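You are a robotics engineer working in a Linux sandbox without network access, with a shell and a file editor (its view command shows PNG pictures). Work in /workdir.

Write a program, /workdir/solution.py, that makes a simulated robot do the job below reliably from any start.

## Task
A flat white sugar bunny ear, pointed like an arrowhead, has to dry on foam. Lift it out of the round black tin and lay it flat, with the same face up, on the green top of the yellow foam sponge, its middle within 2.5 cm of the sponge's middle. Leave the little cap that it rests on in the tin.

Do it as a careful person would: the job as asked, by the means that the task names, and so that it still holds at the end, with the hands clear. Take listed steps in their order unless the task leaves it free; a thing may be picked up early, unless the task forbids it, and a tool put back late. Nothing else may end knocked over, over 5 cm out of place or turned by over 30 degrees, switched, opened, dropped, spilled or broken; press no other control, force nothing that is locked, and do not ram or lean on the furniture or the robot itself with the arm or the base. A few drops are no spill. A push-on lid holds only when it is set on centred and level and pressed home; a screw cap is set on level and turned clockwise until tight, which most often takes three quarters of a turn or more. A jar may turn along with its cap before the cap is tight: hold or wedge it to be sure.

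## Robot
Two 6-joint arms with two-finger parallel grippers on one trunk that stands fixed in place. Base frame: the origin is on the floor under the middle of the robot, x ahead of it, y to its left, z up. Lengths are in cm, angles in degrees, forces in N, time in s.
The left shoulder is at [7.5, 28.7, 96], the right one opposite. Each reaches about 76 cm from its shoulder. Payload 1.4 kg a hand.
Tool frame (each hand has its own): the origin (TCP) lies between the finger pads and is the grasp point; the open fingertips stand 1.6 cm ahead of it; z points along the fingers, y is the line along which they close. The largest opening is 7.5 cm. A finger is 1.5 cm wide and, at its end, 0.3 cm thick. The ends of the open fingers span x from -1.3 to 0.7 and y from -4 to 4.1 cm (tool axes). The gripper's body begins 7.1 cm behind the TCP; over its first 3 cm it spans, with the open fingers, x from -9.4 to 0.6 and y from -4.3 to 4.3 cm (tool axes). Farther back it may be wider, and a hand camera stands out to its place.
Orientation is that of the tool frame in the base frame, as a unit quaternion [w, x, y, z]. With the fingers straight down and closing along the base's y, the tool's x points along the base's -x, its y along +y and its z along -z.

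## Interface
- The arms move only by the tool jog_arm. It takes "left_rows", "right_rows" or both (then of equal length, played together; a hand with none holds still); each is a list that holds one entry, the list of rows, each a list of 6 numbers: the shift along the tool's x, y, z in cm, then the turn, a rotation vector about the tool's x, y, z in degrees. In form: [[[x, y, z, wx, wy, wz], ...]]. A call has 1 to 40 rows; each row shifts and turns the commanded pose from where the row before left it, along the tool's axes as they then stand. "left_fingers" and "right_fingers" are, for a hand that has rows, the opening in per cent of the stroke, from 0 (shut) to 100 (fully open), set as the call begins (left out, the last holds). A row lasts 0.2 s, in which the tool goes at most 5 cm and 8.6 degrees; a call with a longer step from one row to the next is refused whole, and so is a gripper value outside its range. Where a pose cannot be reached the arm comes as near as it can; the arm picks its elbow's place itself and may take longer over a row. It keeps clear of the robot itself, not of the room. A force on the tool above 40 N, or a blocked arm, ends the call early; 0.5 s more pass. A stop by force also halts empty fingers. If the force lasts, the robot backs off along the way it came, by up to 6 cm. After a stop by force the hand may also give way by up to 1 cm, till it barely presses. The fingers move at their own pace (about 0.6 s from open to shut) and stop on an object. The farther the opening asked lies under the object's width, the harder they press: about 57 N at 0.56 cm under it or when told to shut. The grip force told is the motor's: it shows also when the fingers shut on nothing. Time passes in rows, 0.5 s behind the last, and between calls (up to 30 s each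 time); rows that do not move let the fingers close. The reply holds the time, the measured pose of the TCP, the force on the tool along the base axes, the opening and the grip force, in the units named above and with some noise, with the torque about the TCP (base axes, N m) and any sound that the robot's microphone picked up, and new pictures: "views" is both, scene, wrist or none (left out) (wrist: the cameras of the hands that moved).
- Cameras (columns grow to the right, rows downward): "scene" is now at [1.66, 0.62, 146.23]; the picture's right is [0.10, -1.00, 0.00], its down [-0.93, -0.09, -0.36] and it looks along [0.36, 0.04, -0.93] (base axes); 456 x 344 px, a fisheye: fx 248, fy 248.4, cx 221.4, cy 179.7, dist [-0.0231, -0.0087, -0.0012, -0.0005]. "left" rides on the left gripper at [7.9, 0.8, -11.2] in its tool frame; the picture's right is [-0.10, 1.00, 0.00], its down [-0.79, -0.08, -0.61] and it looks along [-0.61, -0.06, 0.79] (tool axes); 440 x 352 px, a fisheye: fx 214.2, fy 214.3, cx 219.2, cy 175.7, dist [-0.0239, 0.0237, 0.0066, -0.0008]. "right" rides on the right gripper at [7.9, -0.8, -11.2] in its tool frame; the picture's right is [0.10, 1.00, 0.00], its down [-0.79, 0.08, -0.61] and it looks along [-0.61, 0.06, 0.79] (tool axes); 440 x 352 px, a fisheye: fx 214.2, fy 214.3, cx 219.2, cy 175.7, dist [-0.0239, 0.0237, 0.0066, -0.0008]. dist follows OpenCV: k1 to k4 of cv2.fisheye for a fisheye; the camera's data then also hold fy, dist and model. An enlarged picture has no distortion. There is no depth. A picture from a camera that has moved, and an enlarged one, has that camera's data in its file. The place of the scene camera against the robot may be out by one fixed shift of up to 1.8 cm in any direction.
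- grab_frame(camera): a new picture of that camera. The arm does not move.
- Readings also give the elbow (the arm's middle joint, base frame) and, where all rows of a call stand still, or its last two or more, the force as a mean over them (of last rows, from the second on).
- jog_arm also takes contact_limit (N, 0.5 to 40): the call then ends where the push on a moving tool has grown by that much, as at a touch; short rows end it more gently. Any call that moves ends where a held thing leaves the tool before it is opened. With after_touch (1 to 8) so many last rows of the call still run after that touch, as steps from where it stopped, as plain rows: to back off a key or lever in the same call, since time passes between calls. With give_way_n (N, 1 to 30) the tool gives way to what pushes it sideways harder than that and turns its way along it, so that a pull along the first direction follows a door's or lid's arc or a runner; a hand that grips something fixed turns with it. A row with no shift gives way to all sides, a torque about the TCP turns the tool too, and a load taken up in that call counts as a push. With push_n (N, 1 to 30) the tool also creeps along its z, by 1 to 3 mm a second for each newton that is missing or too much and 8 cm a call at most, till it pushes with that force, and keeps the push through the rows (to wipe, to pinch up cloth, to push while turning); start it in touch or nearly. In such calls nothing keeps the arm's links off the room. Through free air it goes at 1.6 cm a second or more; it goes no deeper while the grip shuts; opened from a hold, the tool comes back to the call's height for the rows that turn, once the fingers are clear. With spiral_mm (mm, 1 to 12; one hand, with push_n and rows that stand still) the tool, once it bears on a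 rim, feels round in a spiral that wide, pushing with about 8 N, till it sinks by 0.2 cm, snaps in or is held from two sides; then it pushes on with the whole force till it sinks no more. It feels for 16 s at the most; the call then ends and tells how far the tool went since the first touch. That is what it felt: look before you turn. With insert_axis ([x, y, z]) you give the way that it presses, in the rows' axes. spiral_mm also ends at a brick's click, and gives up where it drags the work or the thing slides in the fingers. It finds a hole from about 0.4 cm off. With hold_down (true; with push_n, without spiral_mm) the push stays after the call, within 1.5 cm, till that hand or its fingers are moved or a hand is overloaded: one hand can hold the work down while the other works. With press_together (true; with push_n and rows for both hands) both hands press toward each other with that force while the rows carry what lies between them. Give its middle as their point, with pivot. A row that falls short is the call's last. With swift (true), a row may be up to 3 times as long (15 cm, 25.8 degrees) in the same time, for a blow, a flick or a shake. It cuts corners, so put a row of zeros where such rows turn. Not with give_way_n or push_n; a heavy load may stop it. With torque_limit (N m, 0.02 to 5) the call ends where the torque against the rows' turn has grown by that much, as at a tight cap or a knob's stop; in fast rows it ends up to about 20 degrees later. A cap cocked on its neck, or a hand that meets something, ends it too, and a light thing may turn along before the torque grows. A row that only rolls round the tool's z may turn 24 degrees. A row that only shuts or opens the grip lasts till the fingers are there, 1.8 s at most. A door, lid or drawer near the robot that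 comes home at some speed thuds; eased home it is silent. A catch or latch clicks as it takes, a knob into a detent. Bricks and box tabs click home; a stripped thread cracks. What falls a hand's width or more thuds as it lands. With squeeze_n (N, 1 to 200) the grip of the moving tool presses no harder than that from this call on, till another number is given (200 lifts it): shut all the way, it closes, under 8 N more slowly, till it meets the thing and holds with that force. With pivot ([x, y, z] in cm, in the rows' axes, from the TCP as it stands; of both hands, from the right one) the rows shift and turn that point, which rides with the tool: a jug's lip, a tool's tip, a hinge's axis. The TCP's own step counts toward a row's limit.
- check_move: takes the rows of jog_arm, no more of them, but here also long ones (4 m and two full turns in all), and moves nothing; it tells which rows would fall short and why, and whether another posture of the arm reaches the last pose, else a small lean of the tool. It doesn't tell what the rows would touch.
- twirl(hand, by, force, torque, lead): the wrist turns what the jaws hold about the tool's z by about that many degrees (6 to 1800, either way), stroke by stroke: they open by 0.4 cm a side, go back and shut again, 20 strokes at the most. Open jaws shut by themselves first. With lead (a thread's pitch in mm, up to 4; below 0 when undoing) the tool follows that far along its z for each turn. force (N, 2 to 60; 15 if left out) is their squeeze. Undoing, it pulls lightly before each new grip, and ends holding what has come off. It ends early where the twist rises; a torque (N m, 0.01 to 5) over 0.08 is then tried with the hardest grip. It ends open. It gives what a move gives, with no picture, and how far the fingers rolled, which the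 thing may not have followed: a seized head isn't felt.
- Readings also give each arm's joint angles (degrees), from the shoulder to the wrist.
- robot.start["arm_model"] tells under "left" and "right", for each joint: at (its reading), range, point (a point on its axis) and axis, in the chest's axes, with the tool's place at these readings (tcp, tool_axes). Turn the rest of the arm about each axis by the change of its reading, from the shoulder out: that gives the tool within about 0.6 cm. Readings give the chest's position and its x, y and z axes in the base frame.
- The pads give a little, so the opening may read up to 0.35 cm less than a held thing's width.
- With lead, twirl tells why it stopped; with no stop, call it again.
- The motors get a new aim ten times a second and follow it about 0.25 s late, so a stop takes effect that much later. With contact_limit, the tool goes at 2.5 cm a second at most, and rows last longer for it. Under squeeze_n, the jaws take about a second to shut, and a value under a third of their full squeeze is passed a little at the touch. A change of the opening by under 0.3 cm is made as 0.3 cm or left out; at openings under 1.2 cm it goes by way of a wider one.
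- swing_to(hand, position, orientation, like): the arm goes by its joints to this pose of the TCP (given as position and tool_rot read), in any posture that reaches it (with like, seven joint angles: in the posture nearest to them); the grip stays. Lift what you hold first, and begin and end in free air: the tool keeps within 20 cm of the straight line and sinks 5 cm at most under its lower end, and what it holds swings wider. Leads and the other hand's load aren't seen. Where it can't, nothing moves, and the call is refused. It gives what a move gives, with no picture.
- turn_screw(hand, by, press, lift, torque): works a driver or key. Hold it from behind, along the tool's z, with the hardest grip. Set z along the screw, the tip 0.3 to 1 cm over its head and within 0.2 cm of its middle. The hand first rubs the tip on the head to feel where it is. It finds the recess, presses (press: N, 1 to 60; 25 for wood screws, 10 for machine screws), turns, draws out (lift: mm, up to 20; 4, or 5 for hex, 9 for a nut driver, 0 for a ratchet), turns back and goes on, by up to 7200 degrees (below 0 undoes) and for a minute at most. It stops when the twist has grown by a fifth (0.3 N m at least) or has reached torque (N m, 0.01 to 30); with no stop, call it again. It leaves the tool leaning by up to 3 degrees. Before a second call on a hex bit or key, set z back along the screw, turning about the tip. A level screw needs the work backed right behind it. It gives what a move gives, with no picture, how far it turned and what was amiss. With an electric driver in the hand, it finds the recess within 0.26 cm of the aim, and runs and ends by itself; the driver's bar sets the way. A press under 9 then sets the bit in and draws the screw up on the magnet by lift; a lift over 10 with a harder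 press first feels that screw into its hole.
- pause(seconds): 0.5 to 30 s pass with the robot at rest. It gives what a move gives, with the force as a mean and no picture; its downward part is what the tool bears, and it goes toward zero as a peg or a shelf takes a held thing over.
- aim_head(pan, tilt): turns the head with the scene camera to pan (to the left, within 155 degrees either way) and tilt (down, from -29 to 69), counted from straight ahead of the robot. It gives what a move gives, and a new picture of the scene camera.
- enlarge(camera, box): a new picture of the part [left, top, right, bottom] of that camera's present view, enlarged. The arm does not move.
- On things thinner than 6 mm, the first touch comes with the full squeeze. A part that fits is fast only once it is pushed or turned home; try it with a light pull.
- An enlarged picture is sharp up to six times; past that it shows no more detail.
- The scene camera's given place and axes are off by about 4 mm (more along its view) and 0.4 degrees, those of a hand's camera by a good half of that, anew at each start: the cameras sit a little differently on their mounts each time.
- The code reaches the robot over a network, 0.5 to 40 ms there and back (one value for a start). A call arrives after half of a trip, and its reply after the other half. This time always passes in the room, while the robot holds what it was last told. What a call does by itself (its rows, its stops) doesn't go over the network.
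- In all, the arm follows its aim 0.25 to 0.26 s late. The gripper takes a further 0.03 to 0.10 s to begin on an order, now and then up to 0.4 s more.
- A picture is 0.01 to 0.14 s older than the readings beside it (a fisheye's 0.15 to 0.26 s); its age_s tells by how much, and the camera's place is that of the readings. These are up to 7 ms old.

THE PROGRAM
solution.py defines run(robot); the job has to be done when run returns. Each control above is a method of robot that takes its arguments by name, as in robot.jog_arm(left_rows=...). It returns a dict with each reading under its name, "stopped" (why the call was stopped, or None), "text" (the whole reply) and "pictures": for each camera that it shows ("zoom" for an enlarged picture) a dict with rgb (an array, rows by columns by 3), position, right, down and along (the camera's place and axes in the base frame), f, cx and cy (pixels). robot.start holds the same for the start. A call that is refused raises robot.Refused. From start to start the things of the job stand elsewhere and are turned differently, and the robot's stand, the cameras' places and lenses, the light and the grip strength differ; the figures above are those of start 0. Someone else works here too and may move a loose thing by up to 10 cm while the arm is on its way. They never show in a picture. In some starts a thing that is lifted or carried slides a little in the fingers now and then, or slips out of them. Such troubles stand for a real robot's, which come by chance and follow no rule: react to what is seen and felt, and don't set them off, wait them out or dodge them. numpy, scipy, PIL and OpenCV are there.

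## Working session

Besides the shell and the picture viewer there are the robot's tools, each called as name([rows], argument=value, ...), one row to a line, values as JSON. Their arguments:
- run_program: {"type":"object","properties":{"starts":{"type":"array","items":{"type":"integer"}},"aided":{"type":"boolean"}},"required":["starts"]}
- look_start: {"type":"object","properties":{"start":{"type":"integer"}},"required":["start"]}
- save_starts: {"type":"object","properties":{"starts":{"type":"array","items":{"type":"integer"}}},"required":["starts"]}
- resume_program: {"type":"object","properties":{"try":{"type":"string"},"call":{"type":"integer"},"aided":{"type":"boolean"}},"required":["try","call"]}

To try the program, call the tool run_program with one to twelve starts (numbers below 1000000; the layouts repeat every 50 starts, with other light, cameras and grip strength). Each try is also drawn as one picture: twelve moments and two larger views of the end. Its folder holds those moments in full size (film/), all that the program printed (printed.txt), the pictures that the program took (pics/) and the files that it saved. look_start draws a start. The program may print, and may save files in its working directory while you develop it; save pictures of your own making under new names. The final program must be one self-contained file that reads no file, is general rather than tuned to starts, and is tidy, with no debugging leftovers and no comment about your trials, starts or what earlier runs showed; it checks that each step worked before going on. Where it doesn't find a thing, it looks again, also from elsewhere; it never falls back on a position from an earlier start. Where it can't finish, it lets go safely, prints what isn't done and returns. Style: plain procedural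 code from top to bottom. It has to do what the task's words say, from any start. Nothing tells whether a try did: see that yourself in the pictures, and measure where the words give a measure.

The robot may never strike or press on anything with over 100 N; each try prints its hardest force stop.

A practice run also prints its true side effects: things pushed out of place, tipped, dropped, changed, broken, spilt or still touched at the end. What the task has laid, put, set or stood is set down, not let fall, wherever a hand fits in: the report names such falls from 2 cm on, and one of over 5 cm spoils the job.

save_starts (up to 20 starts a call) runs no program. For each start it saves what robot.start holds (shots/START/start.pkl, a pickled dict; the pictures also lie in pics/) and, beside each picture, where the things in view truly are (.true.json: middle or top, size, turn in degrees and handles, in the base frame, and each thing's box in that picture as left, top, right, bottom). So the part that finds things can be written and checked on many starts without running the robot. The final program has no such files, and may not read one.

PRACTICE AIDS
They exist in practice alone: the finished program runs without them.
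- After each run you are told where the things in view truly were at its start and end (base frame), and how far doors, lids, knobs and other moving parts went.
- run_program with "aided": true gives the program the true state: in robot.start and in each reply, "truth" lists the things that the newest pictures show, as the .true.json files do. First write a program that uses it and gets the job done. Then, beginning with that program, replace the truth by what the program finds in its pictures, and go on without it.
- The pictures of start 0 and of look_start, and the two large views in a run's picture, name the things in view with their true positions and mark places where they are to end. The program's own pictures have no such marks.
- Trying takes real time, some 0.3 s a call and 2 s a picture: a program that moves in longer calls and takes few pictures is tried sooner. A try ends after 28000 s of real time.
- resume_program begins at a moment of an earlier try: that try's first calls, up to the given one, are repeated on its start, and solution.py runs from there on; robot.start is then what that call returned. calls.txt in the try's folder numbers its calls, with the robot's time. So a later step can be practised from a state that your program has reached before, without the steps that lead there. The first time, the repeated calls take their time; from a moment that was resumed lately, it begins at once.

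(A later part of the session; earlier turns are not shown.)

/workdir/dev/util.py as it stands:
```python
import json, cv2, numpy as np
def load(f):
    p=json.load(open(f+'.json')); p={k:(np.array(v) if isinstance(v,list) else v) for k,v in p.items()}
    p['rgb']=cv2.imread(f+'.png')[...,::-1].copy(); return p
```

View /workdir/dev/a.png

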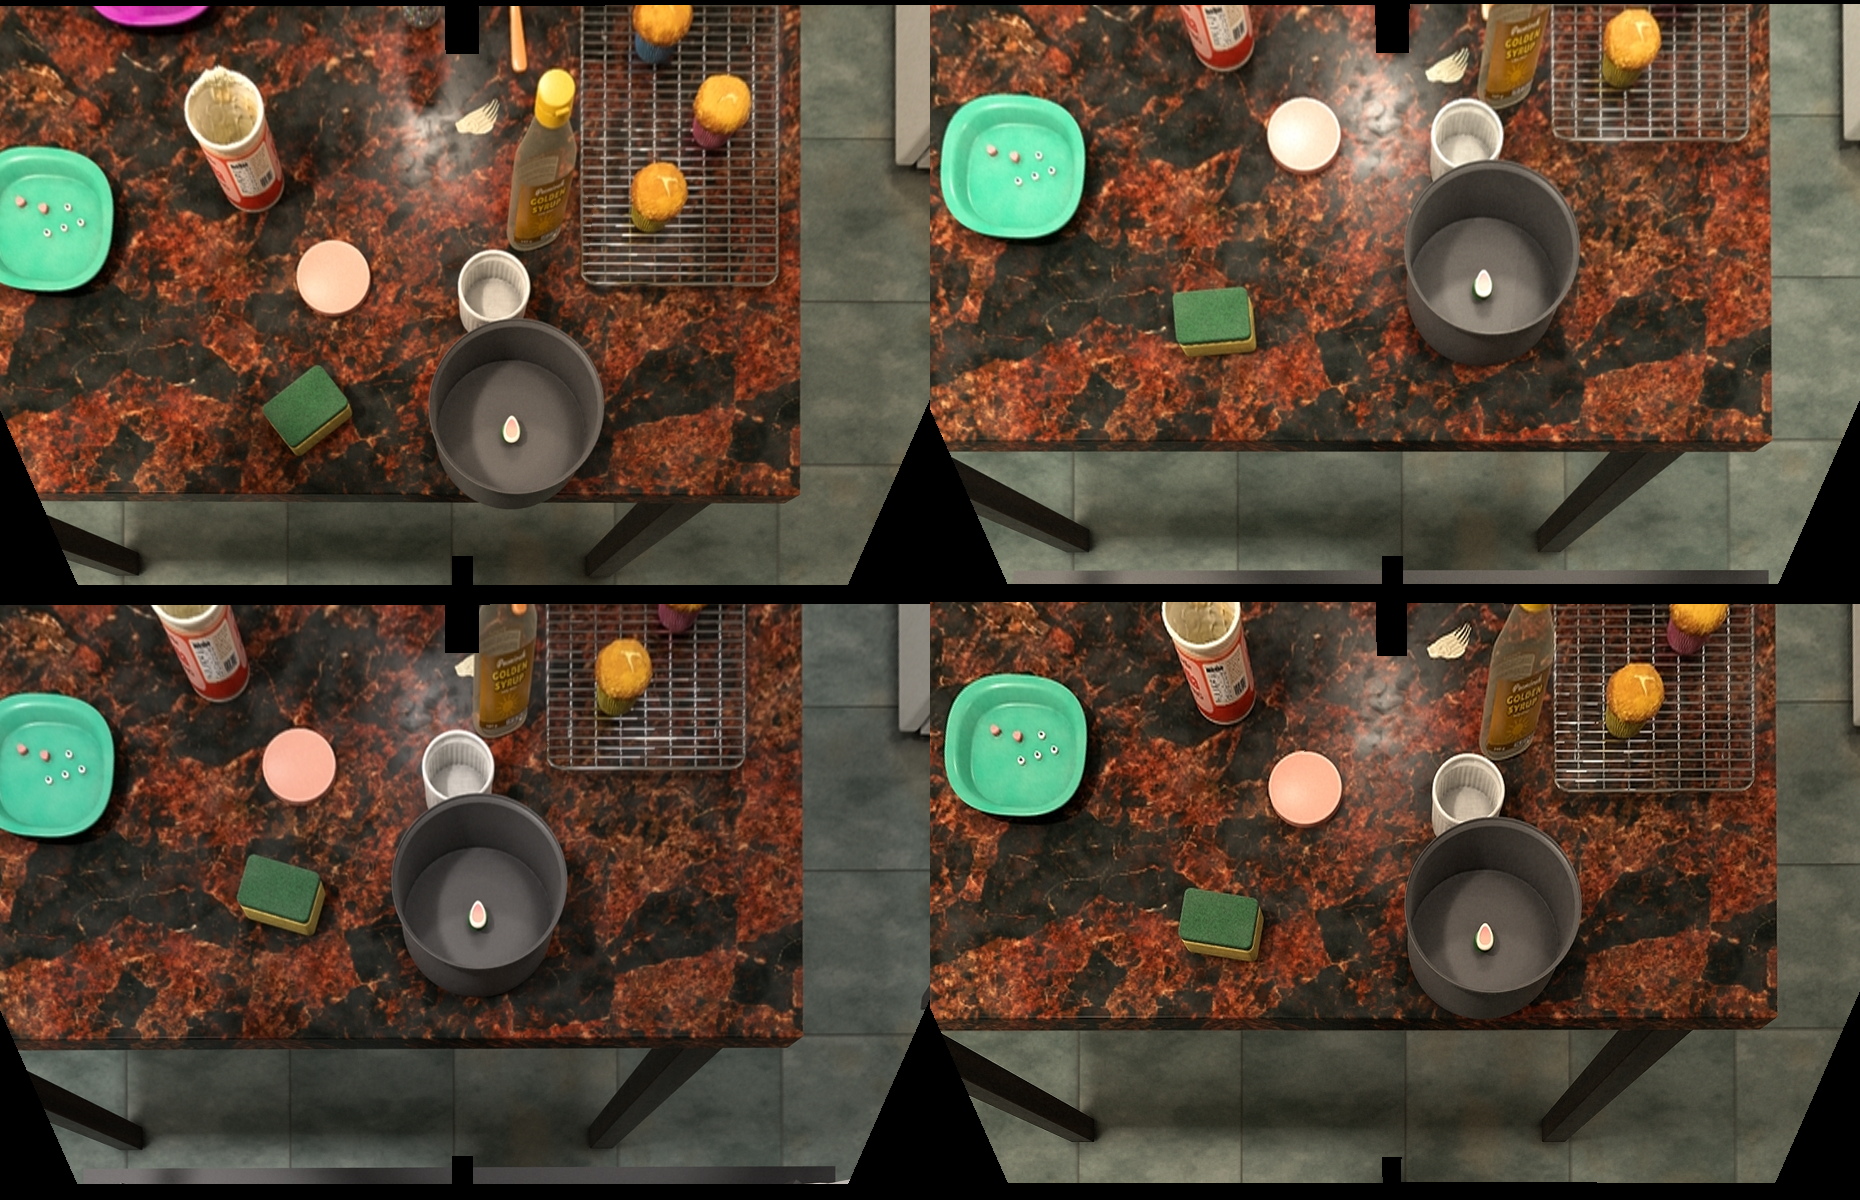

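```bash
cd /workdir; cp dev/core.py dev/core_old.py; cat > dev/main.py <<'E'
"""Lift the sugar bunny ear off its cap in the tin and lay it on the sponge.

Lengths are in cm.  Places are given in the frame of the scene camera's map of
the table top; each hand finds its true pose in that map with its own camera.
The ear's pose is the middle of its underside (x, y, z), then its yaw, nose-up
pitch and roll in radians.
"""
import cv2
import numpy as np
from scipy.ndimage import map_coordinates
from scipy.optimize import least_squares
from scipy.spatial.transform import Rotation
np.set_printoptions(suppress=True, precision=2, linewidth=200)  # DBG

# The things of the job.
TABLE_Z = 76.0
TIN_RADIUS, RIM_Z, CAP_TOP_Z = 10.4, TABLE_Z + 7.5, TABLE_Z + 1.5
SPONGE_SIZE, SPONGE_TOP_Z = (9.0, 6.0), TABLE_Z + 3.2
EAR_TAPER, WIDEST_BEHIND = 0.295, 0.46      # the ear is widest this far behind its middle
EAR_RIM = (1.75, 1.056, [0, 0, 0.1])        # outlines: half length, half width, place on the ear
PINK_INSET = (1.23, 0.737, [0.17, 0, 0.4])

# How far each part of the ear's pose may stray from the guess, per pixel of misfit.
FAR_OFF = np.array([9, 9, 0.01, 3, 0.01, 0.01])
LYING = np.array([9, 9, 30, 3, 0.02, 0.003])
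HELD = np.array([9, 9, 30, 3, 1, 0.003])

# The gripper and the arm; points are in tool axes.
STROKE, SQUEEZE = 7.5, 3.0
TIP = np.array([0.6, 0.0, 1.62])    # midway between the fingertips' corners on the camera's side
TIP_SPAN = 8.36                     # over the open fingers' backs, 0.8 cm behind their ends
HAND_BALLS = np.array([(8.3, 0, -11.9, 2.3)] + [
    (x, side * y, z, radius) for side in (-1, 1) for x, y, z, radius in (
        (-0.2, 2.1, 0.2, 0.6), (-0.7, 2.3, -2.5, 1.2), (-1.5, 2.5, -5.5, 1.9),
        (-0.9, 2.8, -8.6, 1.6), (-4.4, 2.8, -8.6, 1.6), (-7.9, 2.8, -8.6, 1.6))])
WRIST, WRIST_LINK, UPPER_ARM, FOREARM = np.array([-4.4, 0, -16.67]), 7.37, 26.4, 25.2
BEND_LIMIT, ROLL_LIMIT = 102, 118
FINGERS_DOWN = np.diag([-1.0, 1.0, -1.0])

UP = np.array([0.0, 0.0, 1.0])
CARRY_Z = RIM_Z + 3.5
MAP_CORNER, MAP_SHAPE, MAP_STEP = np.array([14.0, -56.0]), (600, 930), 0.12


# ---------------------------------------------------------------- cameras

def camera_axes(pic):
    return np.array([pic['right'], pic['down'], pic['along']])


def project(pic, points):
    """Pixel columns and rows of points in space."""
    x, y, z = np.moveaxis((np.asarray(points) - pic['position']) @ camera_axes(pic).T, -1, 0)
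    if 'dist' in pic:
        radius = np.maximum(np.hypot(x, y), 1e-9)
        angle = np.minimum(np.arctan2(radius, z), 1.5)
        scale = angle * (1 + sum(k * angle ** (2 * i + 2) for i, k in enumerate(pic['dist']))) / radius
    else:
        scale = 1 / np.maximum(z, 1e-3)
    return np.stack([pic['cx'] + pic['f'] * x * scale,
                     pic['cy'] + pic.get('fy', pic['f']) * y * scale], -1)


def on_level(pic, pixels, z):
    """Where the rays of an enlarged picture's pixels meet the level z."""
    flat = (np.asarray(pixels, float) - [pic['cx'], pic['cy']]) / pic['f']
    rays = np.concatenate([flat, np.ones_like(flat[..., :1])], -1) @ camera_axes(pic)
    return pic['position'] + rays * (z - pic['position'][2]) / np.minimum(rays[..., 2:], -1e-3)


def sample(pic, points):
    """The picture's colours at a grid of points in space; black outside the picture."""
    pixels = np.clip(project(pic, points), -9, 9999).astype(np.float32)
    return cv2.remap(pic['rgb'], pixels[..., 0], pixels[..., 1], cv2.INTER_CUBIC)


def map_points(cells, z):
    xy = MAP_CORNER + MAP_STEP * np.asarray(cells, float)
    return np.concatenate([xy, np.full_like(xy[..., :1], z)], -1)


def map_grid(z):
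    return map_points(np.stack(np.meshgrid(*map(np.arange, MAP_SHAPE)), -1), z)


def top_view(pics, z):
    """The pictures laid together on the level z, as seen from straight above."""
    points = map_grid(z)
    view, best = np.zeros(points.shape, np.uint8), np.zeros(points.shape[:2])
    for pic in pics:
        pixels = project(pic, points)
        inside = np.minimum(pixels, np.array(pic['rgb'].shape[1::-1]) - 1 - pixels).min(-1) - 1
        view[inside > best] = sample(pic, points)[inside > best]
        best = np.maximum(best, inside)
    return view


def enlarge_at(robot, camera, lens, point, half):
    """An enlarged picture about a point; lens is the camera's whole view as it now stands."""
    size = np.array(lens['rgb'].shape[1::-1])
    middle = np.clip(np.round(project(lens, point)), half, size - half)
    box = [int(v) for v in (*(middle - half), *(middle + half))]
    return robot.enlarge(camera=camera, box=box)['pictures']['zoom']


# ---------------------------------------------------------------- finding the ear

def heading(yaw):
    return np.array([np.cos(yaw), np.sin(yaw), 0.0])


def apart(a, b):
    """The level distance between places."""
    return np.linalg.norm(a[..., :2] - b[..., :2], axis=-1)


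def outline(pose, shape):
    """Points round the ear's rim or its pink inset."""
    length, width, place = shape
    t = np.linspace(0, 2 * np.pi, 72, endpoint=False)
    points = np.c_[length * np.cos(t), width * np.sin(t) * (1 - EAR_TAPER * np.cos(t)), 0 * t] + place
    return pose[:3] + Rotation.from_euler('ZYX', pose[3:] * [1, -1, 1]).apply(points)


def egg_guesses(pic, mask, shape, level):
    """Poses on a level that lay the shape over blobs of about its size, each with the blob's edge."""
    mask = cv2.morphologyEx(mask.astype(np.uint8), cv2.MORPH_OPEN, np.ones((2, 2)))
    for contour in cv2.findContours(mask, cv2.RETR_LIST, cv2.CHAIN_APPROX_NONE)[0]:
        if len(contour) < 16:
            continue
        edge = on_level(pic, contour[:, 0], level + shape[2][2])
        origin = edge.mean(0)
        ring = (edge - origin)[:, :2].astype(np.float32)
        area = cv2.contourArea(ring)
        size = np.sqrt(area / (np.pi * shape[0] * shape[1]))
        if not 0.62 < size < 1.55 or area < 0.85 * cv2.contourArea(cv2.convexHull(ring)):
            continue
        centre, _, angle = cv2.fitEllipse(ring)
        for yaw in np.radians(angle + np.array([90, 270])):
            middle = origin + [*centre, 0] - shape[2][0] * heading(yaw)
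            yield np.array([*middle[:2], level, yaw, 0, 0]), size, edge


def pinkness(pic):
    rgb = cv2.GaussianBlur(pic['rgb'].astype(np.float32), (0, 0), 0.7)
    return (rgb[..., 0] - rgb[..., 1:].mean(-1)) / (rgb[..., 0] + 5)


def pink_edges(pic, pink, pose):
    """Pink-to-white edges near the inset at pose: their pixels, normals and which were found."""
    pixels = project(pic, outline(pose, PINK_INSET))
    along = np.roll(pixels, -1, 0) - np.roll(pixels, 1, 0)
    normals = along[:, ::-1] * [1, -1] / np.maximum(np.linalg.norm(along, axis=1), 1e-6)[:, None]
    normals *= np.sign(np.sum(normals * (pixels - pixels.mean(0))))
    reach = np.sqrt(cv2.contourArea(pixels.astype(np.float32))) * 0.085
    steps = np.linspace(-reach, reach, 41)
    lines = pixels[:, None] + steps[:, None] * normals[:, None]
    profile = map_coordinates(pink, [lines[..., 1], lines[..., 0]], order=1, mode='nearest')
    inner, outer = profile[:, :8].mean(1), profile[:, -12:].min(1)
    outer = np.minimum(np.median(profile[:, -12:], 1), outer + 0.03)
    share = np.clip((profile - outer[:, None]) / np.maximum(inner - outer, 1e-3)[:, None], 0, 1)
    beyond = np.maximum.accumulate(share < 0.5, 1)
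    last = np.clip((~beyond).sum(1), 1, 40)
    before, after = (share[np.arange(len(last)), last + k] for k in (-1, 0))
    offset = steps[last - 1] + (steps[1] - steps[0]) * np.clip(
        (before - 0.5) / np.maximum(before - after, 1e-3), 0, 1)
    green = map_coordinates(pic['rgb'][..., 1], [lines[..., 1], lines[..., 0]], order=1, output=float)
    found = (inner - outer > 0.05) & (outer < 0.27) & (green[:, 24:32].mean(1) > green[:, 9:17].mean(1))
    return pixels + offset[:, None] * normals, normals, found


def fit_inset(pic, pink, pose, leeway):
    """Fit the pink inset, each part of pose held by its leeway; gives the pose and a 0..1 score."""
    first = pose
    for _ in range(6):
        edges, normals, found = pink_edges(pic, pink, pose)
        if found.sum() < 20:
            return pose, 0.0

        def misses(trial):
            gaps = np.sum((project(pic, outline(trial, PINK_INSET)) - edges) * normals, 1)
            return np.r_[gaps[found], (trial - first) / leeway]
        pose = least_squares(misses, pose, loss='soft_l1', f_scale=0.7).x
    cm_per_pixel = np.linalg.norm(pose[:3] - pic['position']) / pic['f']
    tight = np.abs(misses(pose)[:-6]) < max(0.7, 0.025 / cm_per_pixel)
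    return pose, tight.sum() / len(found)


def ear_by_inset(pic, level, leeway, pitch=0.0):
    """The exact pose of an ear that lies pink face up near a level, or None."""
    pink = pinkness(pic)
    lit = pic['rgb'][..., 1:].min(-1) > 30
    best, best_score = None, 0.6
    for least in (0.2, 0.15, 0.25, 0.11, 0.3, 0.08):
        for pose, size, _ in egg_guesses(pic, (pink > least) & lit, PINK_INSET, level):
            pose[4] = pitch
            if leeway[2] > 0.5:
                pose[:3] = pic['position'] + (pose[:3] - pic['position']) / size
            pose, score = fit_inset(pic, pink, pose, leeway)
            if score > best_score:
                best, best_score = pose, score
        if best_score > 0.9:
            break
    return best


def ear_by_rim(pic, level):
    """The rough pose of the ear from its white shape alone, for where glare hides the pink."""
    white = cv2.GaussianBlur(pic['rgb'][..., 2], (0, 0), 0.7)
    best, best_miss = None, 0.09
    for least in range(70, 240, 20):
        for pose, size, edge in egg_guesses(pic, white > least, EAR_RIM, level):
            rim = pose[:3] + (outline(pose, EAR_RIM) - pose[:3]) * size
            miss = apart(rim[:, None], edge[None]).min(1).mean() + 0.2 * max(0, abs(size - 1) - 0.12)
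            if miss < best_miss:
                best, best_miss = pose, miss
    print('      rim', best, round(best_miss, 3)) if best is not None else None  # DBG
    return best


# ---------------------------------------------------------------- finding the rest

def greenness(pics, z):
    view = cv2.GaussianBlur(top_view(pics, z), (0, 0), 1.5).astype(np.float32)
    return (view[..., 1] - np.maximum(view[..., 0], view[..., 2])) / (view[..., 1] + 10)


def find_sponge(pics):
    """The middle of the sponge's green top, or None."""
    green = greenness(pics, SPONGE_TOP_Z)
    best, best_miss = None, 2.5
    for least in (0.12, 0.18, 0.24):
        mask = cv2.morphologyEx((green > least).astype(np.uint8), cv2.MORPH_OPEN, np.ones((5, 5)))
        for contour in cv2.findContours(mask, cv2.RETR_EXTERNAL, cv2.CHAIN_APPROX_SIMPLE)[0]:
            centre, sides, _ = cv2.minAreaRect(contour)
            miss = np.abs(np.sort(sides)[::-1] * MAP_STEP - SPONGE_SIZE).sum()
            if miss < best_miss and cv2.contourArea(cv2.convexHull(contour)) > 0.8 * np.prod(sides):
                best, best_miss = map_points(centre, SPONGE_TOP_Z), miss
    return best


def find_tin(pics):
    """The middle of the tin's rim, or None: a circle of edges round a plain inside."""
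    shade = np.log(cv2.GaussianBlur(top_view(pics, RIM_Z)[..., 0].astype(np.float32), (0, 0), 1.0) + 10)
    dx, dy = cv2.Sobel(shade, -1, 1, 0) / 8, cv2.Sobel(shade, -1, 0, 1) / 8
    strength = dx ** 2 + dy ** 2 + 0.01 ** 2
    x, y = np.meshgrid(*[np.arange(-92, 93) * MAP_STEP] * 2)
    ring = np.abs(np.hypot(x, y) - TIN_RADIUS + 0.15) < 0.25
    disc = np.hypot(x, y) < TIN_RADIUS - 1
    angle = 2 * np.arctan2(y, x)
    edged = (cv2.filter2D((dx ** 2 - dy ** 2) / strength, -1, ring * np.cos(angle) / ring.sum())
             + cv2.filter2D(2 * dx * dy / strength, -1, ring * np.sin(angle) / ring.sum()))
    plain = cv2.filter2D((strength < 0.02 ** 2).astype(np.float32), -1, disc / disc.sum())
    _, score, _, cell = cv2.minMaxLoc(edged * plain)
    print('      tin score', round(score, 2), np.sort((edged * plain)[apart(map_grid(0), map_points(cell, 0)) > 5])[-1].round(2))  # DBG
    return map_points(cell, RIM_Z) if score > 0.25 else None


def cap_in_tin(pics, tin):
    inside = apart(map_grid(CAP_TOP_Z), tin) < TIN_RADIUS - 1
    print('      cap area', (greenness(pics, CAP_TOP_Z)[inside] > 0.12).sum() * MAP_STEP ** 2)  # DBG
    return (greenness(pics, CAP_TOP_Z)[inside] > 0.12).sum() * MAP_STEP ** 2 > 0.8


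def bare_spots(view):
    """Places where the table is bare for some way round: reddish grain and nothing green or pale."""
    red, green, blue = np.moveaxis(cv2.GaussianBlur(view.astype(np.float32), (0, 0), 3), -1, 0)
    grain = red > 1.35 * green + 3
    if not grain.any():
        return []
    other = (green > 1.15 * red + 3) | (blue > 2.2 * np.median(blue[grain]))
    reach = cv2.getStructuringElement(cv2.MORPH_ELLIPSE, (75, 75))
    bare = cv2.erode((cv2.morphologyEx(grain.astype(np.uint8), cv2.MORPH_CLOSE, reach) > 0) * ~other * np.uint8(1), reach)
    return map_grid(TABLE_Z)[::16, ::16][bare[::16, ::16] > 0]


def grain_marks(view):
    points, marks = cv2.SIFT_create(contrastThreshold=0.01).detectAndCompute(view[..., 0].copy(), None)
    return np.array([point.pt for point in points]), marks


# ---------------------------------------------------------------- knowing where a hand is

def tool_axes(yaw, tilt):
    """Fingers closing level and across the heading yaw, leant forward from straight down by tilt."""
    (cy, ct), (sy, st) = np.cos([yaw, tilt]), np.sin([yaw, tilt])
    return np.array([[-cy * ct, -sy, cy * st], [-sy * ct, cy, sy * st], [-st, 0, -ct]])


def read_pose(reply, name):
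    w, x, y, z = reply[name + '_tool_rot']
    return np.array(reply[name + '_position'], float), Rotation.from_quat([x, y, z, w]).as_matrix()


def new_hand(start, name):
    """What is known of a hand; 'shift' and 'twist' lead from its read pose to its true one."""
    position, axes = read_pose(start, name)
    lens = start['pictures'][name]
    pivot, shoulder = np.array(start['arm_model'][name]['point'][:2]) + start['chest position']
    return {'name': name, 'side': 1 if name == 'left' else -1,
            'pivot': np.array([*pivot[:2], shoulder[2]]), 'shoulder_out': apart(pivot, shoulder),
            'read': (position, axes), 'aim': (position, axes), 'width': STROKE,
            'shift': np.zeros(3), 'twist': np.eye(3), 'tip': TIP, 'tip_seen': False, 'lens': lens,
            'eye': axes.T @ (lens['position'] - position), 'eye_axes': camera_axes(lens) @ axes}


def true_pose(hand):
    """The place of the fingertips and the tool's axes."""
    position, axes = hand['read']
    axes = axes @ hand['twist']
    return position + hand['shift'] + axes @ hand['tip'], axes


def pose_to_read(hand, tip, axes):
    return tip - axes @ hand['tip'] - hand['shift'], axes @ hand['twist'].T


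def placed(hand, pic):
    """A hand camera's picture with the camera's true place and axes."""
    tip, axes = true_pose(hand)
    right, down, along = hand['eye_axes'] @ axes.T
    return dict(pic, position=tip + axes @ (hand['eye'] - hand['tip']), right=right, down=down, along=along)


def take_in(hand, pic):
    """Update the hand's read pose from its picture, whose data are finer than the readings."""
    axes = Rotation.from_matrix(camera_axes(pic).T @ hand['eye_axes']).as_matrix()
    hand['read'] = pic['position'] - axes @ hand['eye'], axes
    return placed(hand, pic)


def close_up(robot, hand, point, half=36):
    return take_in(hand, enlarge_at(robot, hand['name'], placed(hand, hand['lens']), point, half))


def locate_hand(robot, hand, scene):
    """Match the table's grain to the map to learn the hand's true pose; gives the picture or None."""
    pic = robot.grab_frame(camera=hand['name'])['pictures'][hand['name']]
    seen = take_in(hand, pic)
    cells, marks = grain_marks(top_view([seen], TABLE_Z))
    if len(cells) < 30:
        return None
    map_cells, map_marks = scene['grain']
    pairs = [(a.queryIdx, a.trainIdx) for a, b in cv2.BFMatcher().knnMatch(marks, map_marks, k=2)
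             if a.distance < 0.8 * b.distance]
    if len(pairs) < 30:
        print('      NOT located', len(pairs))  # DBG
        return None
    here, there = cells[[a for a, _ in pairs]], map_cells[[b for _, b in pairs]]
    agree = cv2.findHomography(here, there, cv2.RANSAC, 3)[1].ravel() > 0
    if agree.sum() < 30:
        print('      NOT located', len(pairs), agree.sum())  # DBG
        return None
    pixels, points = project(seen, map_points(here[agree], TABLE_Z)), map_points(there[agree], TABLE_Z)

    def corrected(x):
        return dict(hand, shift=x[:3], twist=Rotation.from_rotvec(x[3:]).as_matrix())
    fit = least_squares(lambda x: (project(placed(corrected(x), pic), points) - pixels).ravel(),
                        np.r_[hand['shift'], Rotation.from_matrix(hand['twist']).as_rotvec()],
                        loss='soft_l1', f_scale=0.5)
    if np.linalg.norm(fit.x[:3]) > 5 or np.linalg.norm(fit.x[3:]) > np.radians(14):
        print('      NOT located', fit.x)  # DBG
        return None
    hand.update(corrected(fit.x))
    print('      located', hand['name'], agree.sum(), fit.x[:3], np.degrees(fit.x[3:]), 'tip', true_pose(hand)[0])  # DBG
    return placed(hand, pic)


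def see_fingertip(robot, hand, side):
    """Where one open finger shows on the tool's plane through TIP: (y of its back, z of its end)."""
    step = 0.008
    y, z = np.meshgrid(side * (STROKE / 2 + np.arange(-0.8, 1.6, step)), np.arange(3.4, -1.4, -step))
    tip, axes = true_pose(hand)
    pic = close_up(robot, hand, tip + axes @ ([TIP[0], side * STROKE / 2, 1.0] - hand['tip']))
    tip, axes = true_pose(hand)
    grey = sample(pic, tip + (np.stack([0 * y + TIP[0], y, z], -1) - hand['tip']) @ axes.T).mean(-1)
    dark, light = np.percentile(grey, [3, 70])
    count, labels, stats, _ = cv2.connectedComponentsWithStats((grey < (dark + light) / 2).astype(np.uint8))
    if count < 2 or light < 2 * dark + 20:
        return None
    finger = labels == 1 + np.argmax(stats[1:, cv2.CC_STAT_AREA])
    end = np.argmax(finger.sum(1) >= 5)
    rows = np.arange(end + round(0.3 / step), end + round(1.3 / step))
    if end < 5 or rows[-1] >= len(finger):
        return None
    back = y[0, -1 - np.argmax(finger[rows, ::-1], 1)]
    if np.std(back - np.polyval(np.polyfit(rows, back, 1), rows)) > 0.01:
        return None
    return np.array([back.mean(), z[end, 0]])


def locate_fingertips(robot, hand):
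    """Measure the fingertips' place before the hand's camera, against the bright room."""
    for yaw, tilt in ((0, 68), (25, 70), (-20, 65), (15, 80), (-10, 55)):
        if hand['tip_seen']:
            break
        move(robot, hand, np.array([44, 42 * hand['side'], 103]),
             tool_axes(np.radians(yaw) * hand['side'], np.radians(tilt)), step=4.0)
        set_fingers(robot, hand, STROKE)
        ends = [see_fingertip(robot, hand, side) for side in (-1, 1)]
        if ends[0] is not None and ends[1] is not None:
            seen = np.array([TIP[0], *(ends[0] + ends[1]) / 2])
            tip = hand['eye'] + (seen - hand['eye']) * TIP_SPAN / (ends[1][0] - ends[0][0])
            print('      tips', hand['name'], yaw, tilt, tip)  # DBG
            if np.linalg.norm(tip - TIP) < 1.4:
                hand['tip'], hand['tip_seen'] = tip, True
    return hand['tip_seen']


# ---------------------------------------------------------------- moving a hand

def jog(robot, hand, rows, **options):
    """Play rows and let the hand come to rest; False if the call ended early."""
    name = hand['name']
    reply = robot.jog_arm(**{name + '_rows': [rows + [[0.0] * 6] * 2]}, **options)
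    hand['read'], hand['width'] = read_pose(reply, name), reply[name + '_gripper_width']
    if reply['stopped'] or 'out of reach' in reply['text']:
        print('The', name, 'hand stopped early:', reply['stopped'] or 'out of reach')
        print(reply['text'][:400], 'tip', true_pose(hand)[0])  # DBG
        hand['aim'] = hand['read']
        return False
    return True


def aim_at(robot, hand, position, axes, step=3.0):
    """Shift the commanded pose along a straight line, by at most step cm a row."""
    start, now = hand['aim']
    turn = Rotation.from_matrix(now.T @ axes).as_rotvec()
    count = int(max(1, np.ceil(np.linalg.norm(position - start) / step),
                    np.ceil(np.degrees(np.linalg.norm(turn)) / (2 * step))))
    rows = []
    for _ in range(count):
        rows.append(np.r_[now.T @ (position - start) / count, np.degrees(turn) / count].tolist())
        now = now @ Rotation.from_rotvec(turn / count).as_matrix()
    hand['aim'] = position, axes
    return all(jog(robot, hand, rows[i:i + 38]) for i in range(0, count, 38))


def move(robot, hand, tip, axes, step=3.0):
    """Send the fingertips to a pose; they stop up to a centimetre short of it."""
    return aim_at(robot, hand, *pose_to_read(hand, tip, axes), step)


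def nudge(robot, hand, tip, axes, step):
    """Add what the fingertips lack of a pose to the command, which makes up for the arm's lag."""
    position, wanted = pose_to_read(hand, tip, axes)
    (read, read_axes), (aim, aim_axes) = hand['read'], hand['aim']
    return aim_at(robot, hand, aim + position - read, wanted @ read_axes.T @ aim_axes, step)


def set_fingers(robot, hand, width, squeeze=200):
    options = {hand['name'] + '_fingers': 100 * width / STROKE, 'squeeze_n': squeeze}
    return jog(robot, hand, [[0.0] * 6] * 3, **options)


def rise(robot, hand, step=2.0):
    """Bring the fingertips straight up, clear of the tin's rim."""
    tip, axes = true_pose(hand)
    return tip[2] > CARRY_Z - 1 or move(robot, hand, np.array([*tip[:2], CARRY_Z + 0.8]), axes, step)


def park(robot, hand):
    """Take the hand up and away to its side, out of the scene camera's view of the table."""
    for _ in range(3):
        rise(robot, hand)
        if true_pose(hand)[0][2] > RIM_Z + 1 and move(
                robot, hand, np.array([27, 46 * hand['side'], 100]), tool_axes(0, np.radians(15)), 4.0):
            return


# ---------------------------------------------------------------- choosing poses

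def slack(hand, tip, axes):
    """How far the arm stays from its limits at a pose; three degrees count as a centimetre."""
    position, axes = pose_to_read(hand, tip, axes)
    wrist = position + axes @ WRIST - hand['pivot']
    out = heading(np.arctan2(wrist[1], wrist[0]))
    lean = np.arctan2(axes[:, 2] @ out, -axes[2, 2])
    ahead = wrist @ out - hand['shoulder_out'] - WRIST_LINK * np.sin(lean)
    above = wrist[2] + WRIST_LINK * np.cos(lean)
    span = np.hypot(ahead, above)
    forearm = np.arctan2(above, ahead) - np.arccos(
        min(1, (span ** 2 + FOREARM ** 2 - UPPER_ARM ** 2) / (2 * span * FOREARM)))
    link = out * np.cos(lean) + UP * np.sin(lean)
    roll = np.arctan2(link @ axes[:, 1], -link @ axes[:, 0])
    return min(UPPER_ARM + FOREARM - span, span - 15, (BEND_LIMIT - 90 - np.degrees(forearm - lean)) / 3,
               (ROLL_LIMIT - abs(np.degrees(roll))) / 3)


def clearance(tip, axes, tin):
    """How far the hand stays from the tin's wall, and its camera from the table."""
    balls = tip + (HAND_BALLS[:, :3] - TIP) @ axes.T
    to_wall = np.hypot(apart(balls, tin) - TIN_RADIUS + 0.15, np.maximum(balls[:, 2] - RIM_Z, 0))
    return min((to_wall - HAND_BALLS[:, 3]).min(), balls[0, 2] - HAND_BALLS[0, 3] - TABLE_Z)


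def tightness(hand, tip, axes, tin):
    """A cost that grows as a pose, or the way up from it, nears the arm's limits or the tin."""
    reach = min(slack(hand, tip, axes), slack(hand, np.array([*tip[:2], CARRY_Z]), axes)) - 0.7
    room = clearance(tip, axes, tin) - 0.6
    return 1.5 / (reach + 0.3) + 1.5 / (room + 0.3) if reach > 0 and room > 0 else np.inf


def grip_point(ear, yaw):
    """Where the fingertips' corners go: level with the underside, by the ear's widest part."""
    return ear[:3] - WIDEST_BEHIND * heading(ear[3]) - 0.15 * heading(yaw)


def grasp_options(hand, ear, tin):
    """Ways to take the ear across its width: (cost, turn of the hand from the ear's yaw, tilt)."""
    options = []
    for skew in (0, -15, 15, -30, 30, -45, 45):
        for turn in np.radians([skew, skew + 180]):
            for tilt in np.arange(7.5, 46, 2.5):
                yaw = ear[3] + turn
                cost = tightness(hand, grip_point(ear, yaw), tool_axes(yaw, np.radians(tilt)), tin)
                if cost < np.inf:
                    options.append((cost + ((tilt - 18) / 12) ** 2 + abs(skew) / 2, turn, np.radians(tilt)))
    return options


def lay_options(hand, spot, tin):
    """Ways to bring the ear to a spot, or a little short of it: (cost, spot, yaw, tilt)."""
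    toward = np.arctan2(*(spot - hand['pivot'])[1::-1])
    options = []
    for short in (0, 0.6, 1.2):
        place = spot - short * heading(toward)
        for swing in range(-60, 61, 10):
            for tilt in np.radians(np.arange(7.5, 61, 2.5)):
                yaw = toward + np.radians(swing)
                cost = tightness(hand, place - 0.6 * heading(yaw), tool_axes(yaw, tilt), tin)
                if cost < np.inf:
                    options.append((cost + (swing / 40) ** 2 + 2 * short ** 2, place, yaw, tilt))
    return options


def best_lay(lays, grasp_tilt):
    """The cheapest way to lay an ear that was taken at grasp_tilt, and its cost; tipping it costs."""
    costs = [lay[0] + (np.degrees(lay[3] - grasp_tilt) / 14) ** 2
             if abs(lay[3] - grasp_tilt) < np.radians(38) else np.inf for lay in lays]
    return (min(costs), lays[np.argmin(costs)]) if costs else (np.inf, None)


def best_grasp(hand, ear, spot, tin):
    """The cheapest grasp from which this hand can go on to the spot: (cost, turn, tilt)."""
    grasps, lays = grasp_options(hand, ear, tin), lay_options(hand, spot, tin)
    onward = {tilt: best_lay(lays, tilt)[0] for tilt in {grasp[2] for grasp in grasps}}
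    return min([(cost + onward[tilt], turn, tilt) for cost, turn, tilt in grasps], default=(np.inf, 0, 0))


def relay_spot(hands, scene):
    """A bare spot on the table that both hands reach with ease, or None."""
    spots = [spot for spot in scene['bare'] if apart(spot, scene['tin']) > TIN_RADIUS + 6
             and apart(spot, scene['sponge']) > 11]
    return min(spots, default=None, key=lambda spot: max(apart(spot, hand['pivot']) for hand in hands)
               + 0.2 * apart(spot, scene['ear']))


def plan(hands, scene):
    """The hand and the spot for the ear's next move: the sponge, or else a stop on the way to it."""
    for spot in (scene['sponge'], relay_spot(hands, scene)):
        if spot is not None and (spot is scene['sponge'] or apart(spot, scene['ear']) > 3):
            costs = [best_grasp(hand, scene['ear'], spot, scene['tin'])[0] for hand in hands]
            print('   plan', spot, np.array(costs))  # DBG
            if min(costs) < np.inf:
                return hands[np.argmin(costs)], spot
    return None, None


# ---------------------------------------------------------------- the steps of the job

def look_over_table(robot, pan, tilt):
    """What the scene camera shows of the table and the things; None for a thing not seen."""
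    lens = robot.aim_head(pan=pan, tilt=tilt)['pictures']['scene']
    pics = [enlarge_at(robot, 'scene', lens, [48, y, TABLE_Z], 75) for y in (-27, 0, 27)]
    view = top_view(pics, TABLE_Z)
    scene = {'lens': lens, 'pics': pics, 'grain': grain_marks(view), 'bare': bare_spots(view),
             'tin': find_tin(pics), 'sponge': find_sponge(pics), 'ear': None, 'pink_up': False}
    if scene['tin'] is not None and scene['sponge'] is not None:
        find_ear(scene, pics)
    print('   scene tin', scene['tin'], 'sponge', scene['sponge'], 'ear', scene['ear'], scene['pink_up'])  # DBG
    return scene


def find_ear(scene, pics):
    """Look for the ear in enlarged pictures and set it on the level of what it lies on."""
    for pink_up in (True, False):
        for pic in pics:
            ear = ear_by_inset(pic, CAP_TOP_Z, FAR_OFF) if pink_up else ear_by_rim(pic, CAP_TOP_Z)
            if ear is not None:
                for level, middle, radius in ((SPONGE_TOP_Z, scene['sponge'], 4.0),
                                              (CAP_TOP_Z, scene['tin'], TIN_RADIUS), (TABLE_Z, ear, 9)):
                    ear[:3] = on_level(pic, project(pic, ear[:3]), level)
                    if apart(ear, middle) < radius:
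                        scene['ear'], scene['pink_up'] = ear, pink_up
                        return True
    return False


def approach(robot, hand, scene, spot):
    """Come down over the ear in stages, looking at each; gives (ear, turn, tilt) or None."""
    ear, tin = scene['ear'], scene['tin']
    _, turn, tilt = best_grasp(hand, ear, spot, tin)
    set_fingers(robot, hand, 4.0)
    for stage, height in enumerate((CARRY_Z + 2 - ear[2], CARRY_Z + 1 - ear[2], 6, 3)):
        yaw = ear[3] + turn
        if not move(robot, hand, grip_point(ear, yaw) + height * UP, tool_axes(yaw, tilt)):
            return None
        if locate_hand(robot, hand, scene) is None and stage < 3:
            return None
        pic = close_up(robot, hand, ear[:3])
        seen = ear_by_inset(pic, ear[2], LYING)
        print('   approach', round(height, 1), seen)  # DBG
        if seen is None and stage < 3:
            seen = ear_by_rim(pic, ear[2])
        if seen is None or apart(seen, ear) > 2.5:
            print('The ear is not where it was seen.')
            return None
        turn += np.pi * round((ear[3] - seen[3]) / np.pi)
        ear = seen
        if stage == 0:
            cost, turn, tilt = best_grasp(hand, ear, spot, tin)
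            print('   grasp', hand['name'], round(cost, 2), np.degrees([turn, tilt]))  # DBG
            if cost == np.inf:
                return None
    return ear, turn, tilt


def see_ear(robot, hand, ear, leeway):
    seen = ear_by_inset(close_up(robot, hand, ear[:3]), ear[2], leeway, ear[4] * (leeway is HELD))
    print('      see', seen, 'w', hand['width'], *([] if seen is None else ['tip-ear', true_pose(hand)[0] - seen[:3], 'roll', np.degrees(true_pose(hand)[1][2, 1]).round(1)]))  # DBG
    return seen if seen is not None and apart(seen, ear) < 1.5 else None


def grasp(robot, hand, ear, turn, tilt):
    """Set the fingertips down on either side of the ear and pinch it; gives its pose or None."""
    for height in (1.0, 0.35, 0.3, 0.3, 0.3, 0.3):
        yaw, tip = ear[3] + turn, true_pose(hand)[0]
        goal = grip_point(ear, yaw) + height * UP
        if height < 0.35 and apart(goal, tip) < 0.13 and tip[2] < goal[2] + 0.12:
            break
        goal[2] = min(goal[2], tip[2])
        if not nudge(robot, hand, goal, tool_axes(yaw, tilt), 1.0):
            return None
        ear = see_ear(robot, hand, ear, LYING)
        if ear is None:
            return None
    set_fingers(robot, hand, 2.4 + 1.3 * abs(np.sin(turn)))
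    for depth in (0.25, 0.25, 0.25):
        yaw = ear[3] + turn
        nudge(robot, hand, grip_point(ear, yaw) - depth * UP, tool_axes(yaw, tilt), 0.25)
        ear = see_ear(robot, hand, ear, LYING)
        if ear is None:
            return None
        if true_pose(hand)[0][2] < ear[2] + 0.06:
            break
    set_fingers(robot, hand, 0, SQUEEZE)
    ear = see_ear(robot, hand, ear, LYING)
    if not 1.85 < hand['width'] < 2.45 + 1.3 * abs(np.sin(turn)):
        print('The fingers did not close on the ear alone.')
        return None
    return ear


def holding(hand):
    return hand['width'] > 1.2


def in_tool(hand, points):
    tip, axes = true_pose(hand)
    return (points - tip) @ axes


def lift(robot, hand, ear):
    """Raise the ear and see that it came along; gives its rim about the fingertips, or None."""
    tip, axes = true_pose(hand)
    middle = in_tool(hand, ear[:3])
    if not nudge(robot, hand, tip + 3.2 * UP, axes, 0.7) or not holding(hand):
        return None
    tip, axes = true_pose(hand)
    seen = see_ear(robot, hand, np.r_[tip + axes @ middle, ear[3:]], HELD)
    ear = np.r_[tip + axes @ middle, ear[3:]] if seen is None else seen
    rim = in_tool(hand, outline(ear, EAR_RIM) - EAR_RIM[2][2] * UP)
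    return rim if rise(robot, hand, 1.5) and holding(hand) else None


def lay(robot, hand, hands, scene, spot, rim, grasp_tilt):
    """Carry the ear to the spot, following the sponge if it has moved, and set it down there."""
    heights = [None, None, 2.5, 0.9]
    for _ in range(12):
        cost, way = best_lay(lay_options(hand, spot, scene['tin']), grasp_tilt)
        if cost == np.inf:
            if spot[2] == TABLE_Z:
                return False
            spot, heights = relay_spot(hands, scene), [None, None, 2.5, 0.9]
            if spot is None:
                return False
            continue
        _, place, yaw, tilt = way
        print('   lay', heights[0], round(cost, 2), place, np.degrees([yaw, tilt]))  # DBG
        axes = tool_axes(yaw, tilt)
        about = rim @ axes.T
        goal = place - [*about.mean(0)[:2], about[:, 2].min()]
        height = heights.pop(0)
        above = np.array([*goal[:2], CARRY_Z]) if height is None else goal + height * UP
        if not move(robot, hand, above, axes, 2.0) and not holding(hand):
            return False
        pic = locate_hand(robot, hand, scene)
        if spot[2] == SPONGE_TOP_Z:
            sponge = None if pic is None else find_sponge([pic])
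            print('      sponge', sponge, 'w', hand['width'])  # DBG
            if sponge is not None and apart(sponge, spot) > 0.8:
                scene['sponge'] = spot = sponge
                heights = [None, None, 2.5, 0.9]
                rise(robot, hand)
        if not heights:
            break
    for _ in range(3):
        nudge(robot, hand, goal + 0.1 * UP, axes, 0.5)
        print('      down', true_pose(hand)[0] - goal, hand['width'])  # DBG
        if true_pose(hand)[0][2] < goal[2] + 0.25:
            break
    close_up(robot, hand, true_pose(hand)[0])  # DBG
    set_fingers(robot, hand, 3.6)
    see_ear(robot, hand, np.r_[place, 0, 0, 0], LYING)  # DBG
    return True


def run(robot):
    hands = [new_hand(robot.start, name) for name in ('left', 'right')]
    for hand in hands:
        park(robot, hand)
    laid = False
    for attempt in range(5):
        scene = look_over_table(robot, 0, 55)
        if scene['ear'] is None:
            continue
        if apart(scene['ear'], scene['sponge']) < 2.0 and (laid or scene['pink_up']):
            print('The ear lies on the sponge.', apart(scene['ear'], scene['sponge']), cap_in_tin(scene['pics'], scene['tin']))
            return
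        for hand in hands:
            locate_hand(robot, hand, scene)
        hand, spot = plan(hands, scene)
        if hand is None:
            break
        locate_fingertips(robot, hand)
        found = approach(robot, hand, scene, spot)
        ear = found and grasp(robot, hand, *found)
        rim = None if ear is None else lift(robot, hand, ear)
        laid = rim is not None and lay(robot, hand, hands, scene, spot, rim, found[2])
        if not laid:
            set_fingers(robot, hand, 3.6)
        park(robot, hand)
    print('Not done.')
E
cat > dev/t_scene.py <<'E'
import sys, pickle, time, glob; sys.path.insert(0,'dev')
from main import *
from util import load
L=pickle.load(open('dev/layouts.pkl','rb'))
out=[]
for s in (1,2,4,5,6,7,8,9,10,11,12,22):
    pics=[load(f'runs/009_start{s}/pics/00{k}_zoom') for k in (4,5,6)]
    t=time.time()
    tin=find_tin(pics); sp=find_sponge(pics)
    print(s,'tin',tin-L[s][0],'sp',sp-L[s][1], cap_in_tin(pics,tin))
    for p in pics:
        ear_by_rim(p,CAP_TOP_Z); e=ear_by_inset(p,CAP_TOP_Z,FAR_OFF)
        if e is not None: print('      pink',e)
    v=top_view(pics,TABLE_Z)
    for b in bare_spots(v): cv2.circle(v,tuple(int(c) for c in (b[:2]-MAP_CORNER)/MAP_STEP),4,(255,255,0),-1)
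    out.append(cv2.resize(v.transpose(1,0,2)[::-1,::-1].copy(),None,fx=.5,fy=.5,interpolation=cv2.INTER_AREA))
    for f in sorted(glob.glob(f'runs/009_start{s}/pics/*zoom.png'))[-4:]:
        p=load(f[:-4]); print('   hand', ear_by_inset(p,CAP_TOP_Z,LYING), ear_by_rim(p,CAP_TOP_Z) is not None)
    print('   t',time.time()-t)
cv2.imwrite('dev/a.png',np.vstack([np.hstack(out[i:i+4]) for i in (0,4,8)])[...,::-1])
E
python dev/t_scene.py
```

```text
      tin score 0.59 0.21
      cap area 0.504
1 tin [0.88 0.68 3.8 ] sp [1.17 0.99 1.6 ] False
      rim [ 47.08 -13.56  77.5    6.29   0.     0.  ] 0.085
      rim [ 47.1  -13.54  77.5    6.27   0.     0.  ] 0.079
      pink [ 47.01 -13.47  77.5    6.37  -0.     0.  ]
      rim [ 43.92 -15.42  77.5    6.22   0.     0.  ] 0.067
   hand [ 44.49 -15.52  76.13   6.24  -0.12   0.  ] True
      rim [ 44.89 -15.42  77.5    6.19   0.     0.  ] 0.066
   hand [ 45.21 -15.43  76.73   6.23  -0.13   0.  ] True
      rim [ 45.14 -15.34  77.5    6.18   0.     0.  ] 0.066
   hand [ 45.39 -15.37  76.95   6.23  -0.13  -0.  ] True
   hand [ 45.6  -15.39  76.84   6.23  -0.12  -0.  ] False
   t 2.783032178878784
      tin score 0.53 0.26
      cap area 0.0
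2 tin [-1.68  0.44  3.8 ] sp [-1.32  0.59  1.6 ] False
      rim [37.05 -6.48 77.5   6.26  0.    0.  ] 0.083
      pink [37.05 -6.37 77.5   6.28 -0.    0.  ]
      rim [37.02 -6.49 77.5   6.26  0.    0.  ] 0.078
      pink [37.02 -6.37 77.5   6.28 -0.    0.  ]
      rim [37.58 -8.29 77.5   6.27  0.    0.  ] 0.064
   hand [37.96 -8.35 76.65  6.32 -0.07 -0.  ] True
      rim [38.06 -8.06 77.5   6.25  0.    0.  ] 0.064
   hand [38.19 -8.08 77.01  6.32 -0.08 -0.  ] True
      rim [38.24 -7.95 77.5   6.26  0.    0.  ] 0.064
   hand [38.31 -7.99 77.19  6.32 -0.08 -0.  ] True
      rim [38.28 -7.89 77.5   6.23  0.    0.  ] 0.066
   hand [38.42 -7.95 77.13  6.32 -0.07 -0.  ] True
   t 2.511371612548828Traceback (most recent call last):
  File "/workdir/dev/t_scene.py", line 7, in <module>
    pics=[load(f'runs/009_start{s}/pics/00{k}_zoom') for k in (4,5,6)]
          ~~~~^^^^^^^^^^^^^^^^^^^^^^^^^^^^^^^^^^^^^^
  File "/workdir/dev/util.py", line 3, in load
    p=json.load(open(f+'.json')); p={k:(np.array(v) if isinstance(v,list) else v) for k,v in p.items()}
                ~~~~^^^^^^^^^^^
FileNotFoundError: [Errno 2] No such file or directory: 'runs/009_start4/pics/004_zoom.json'
```

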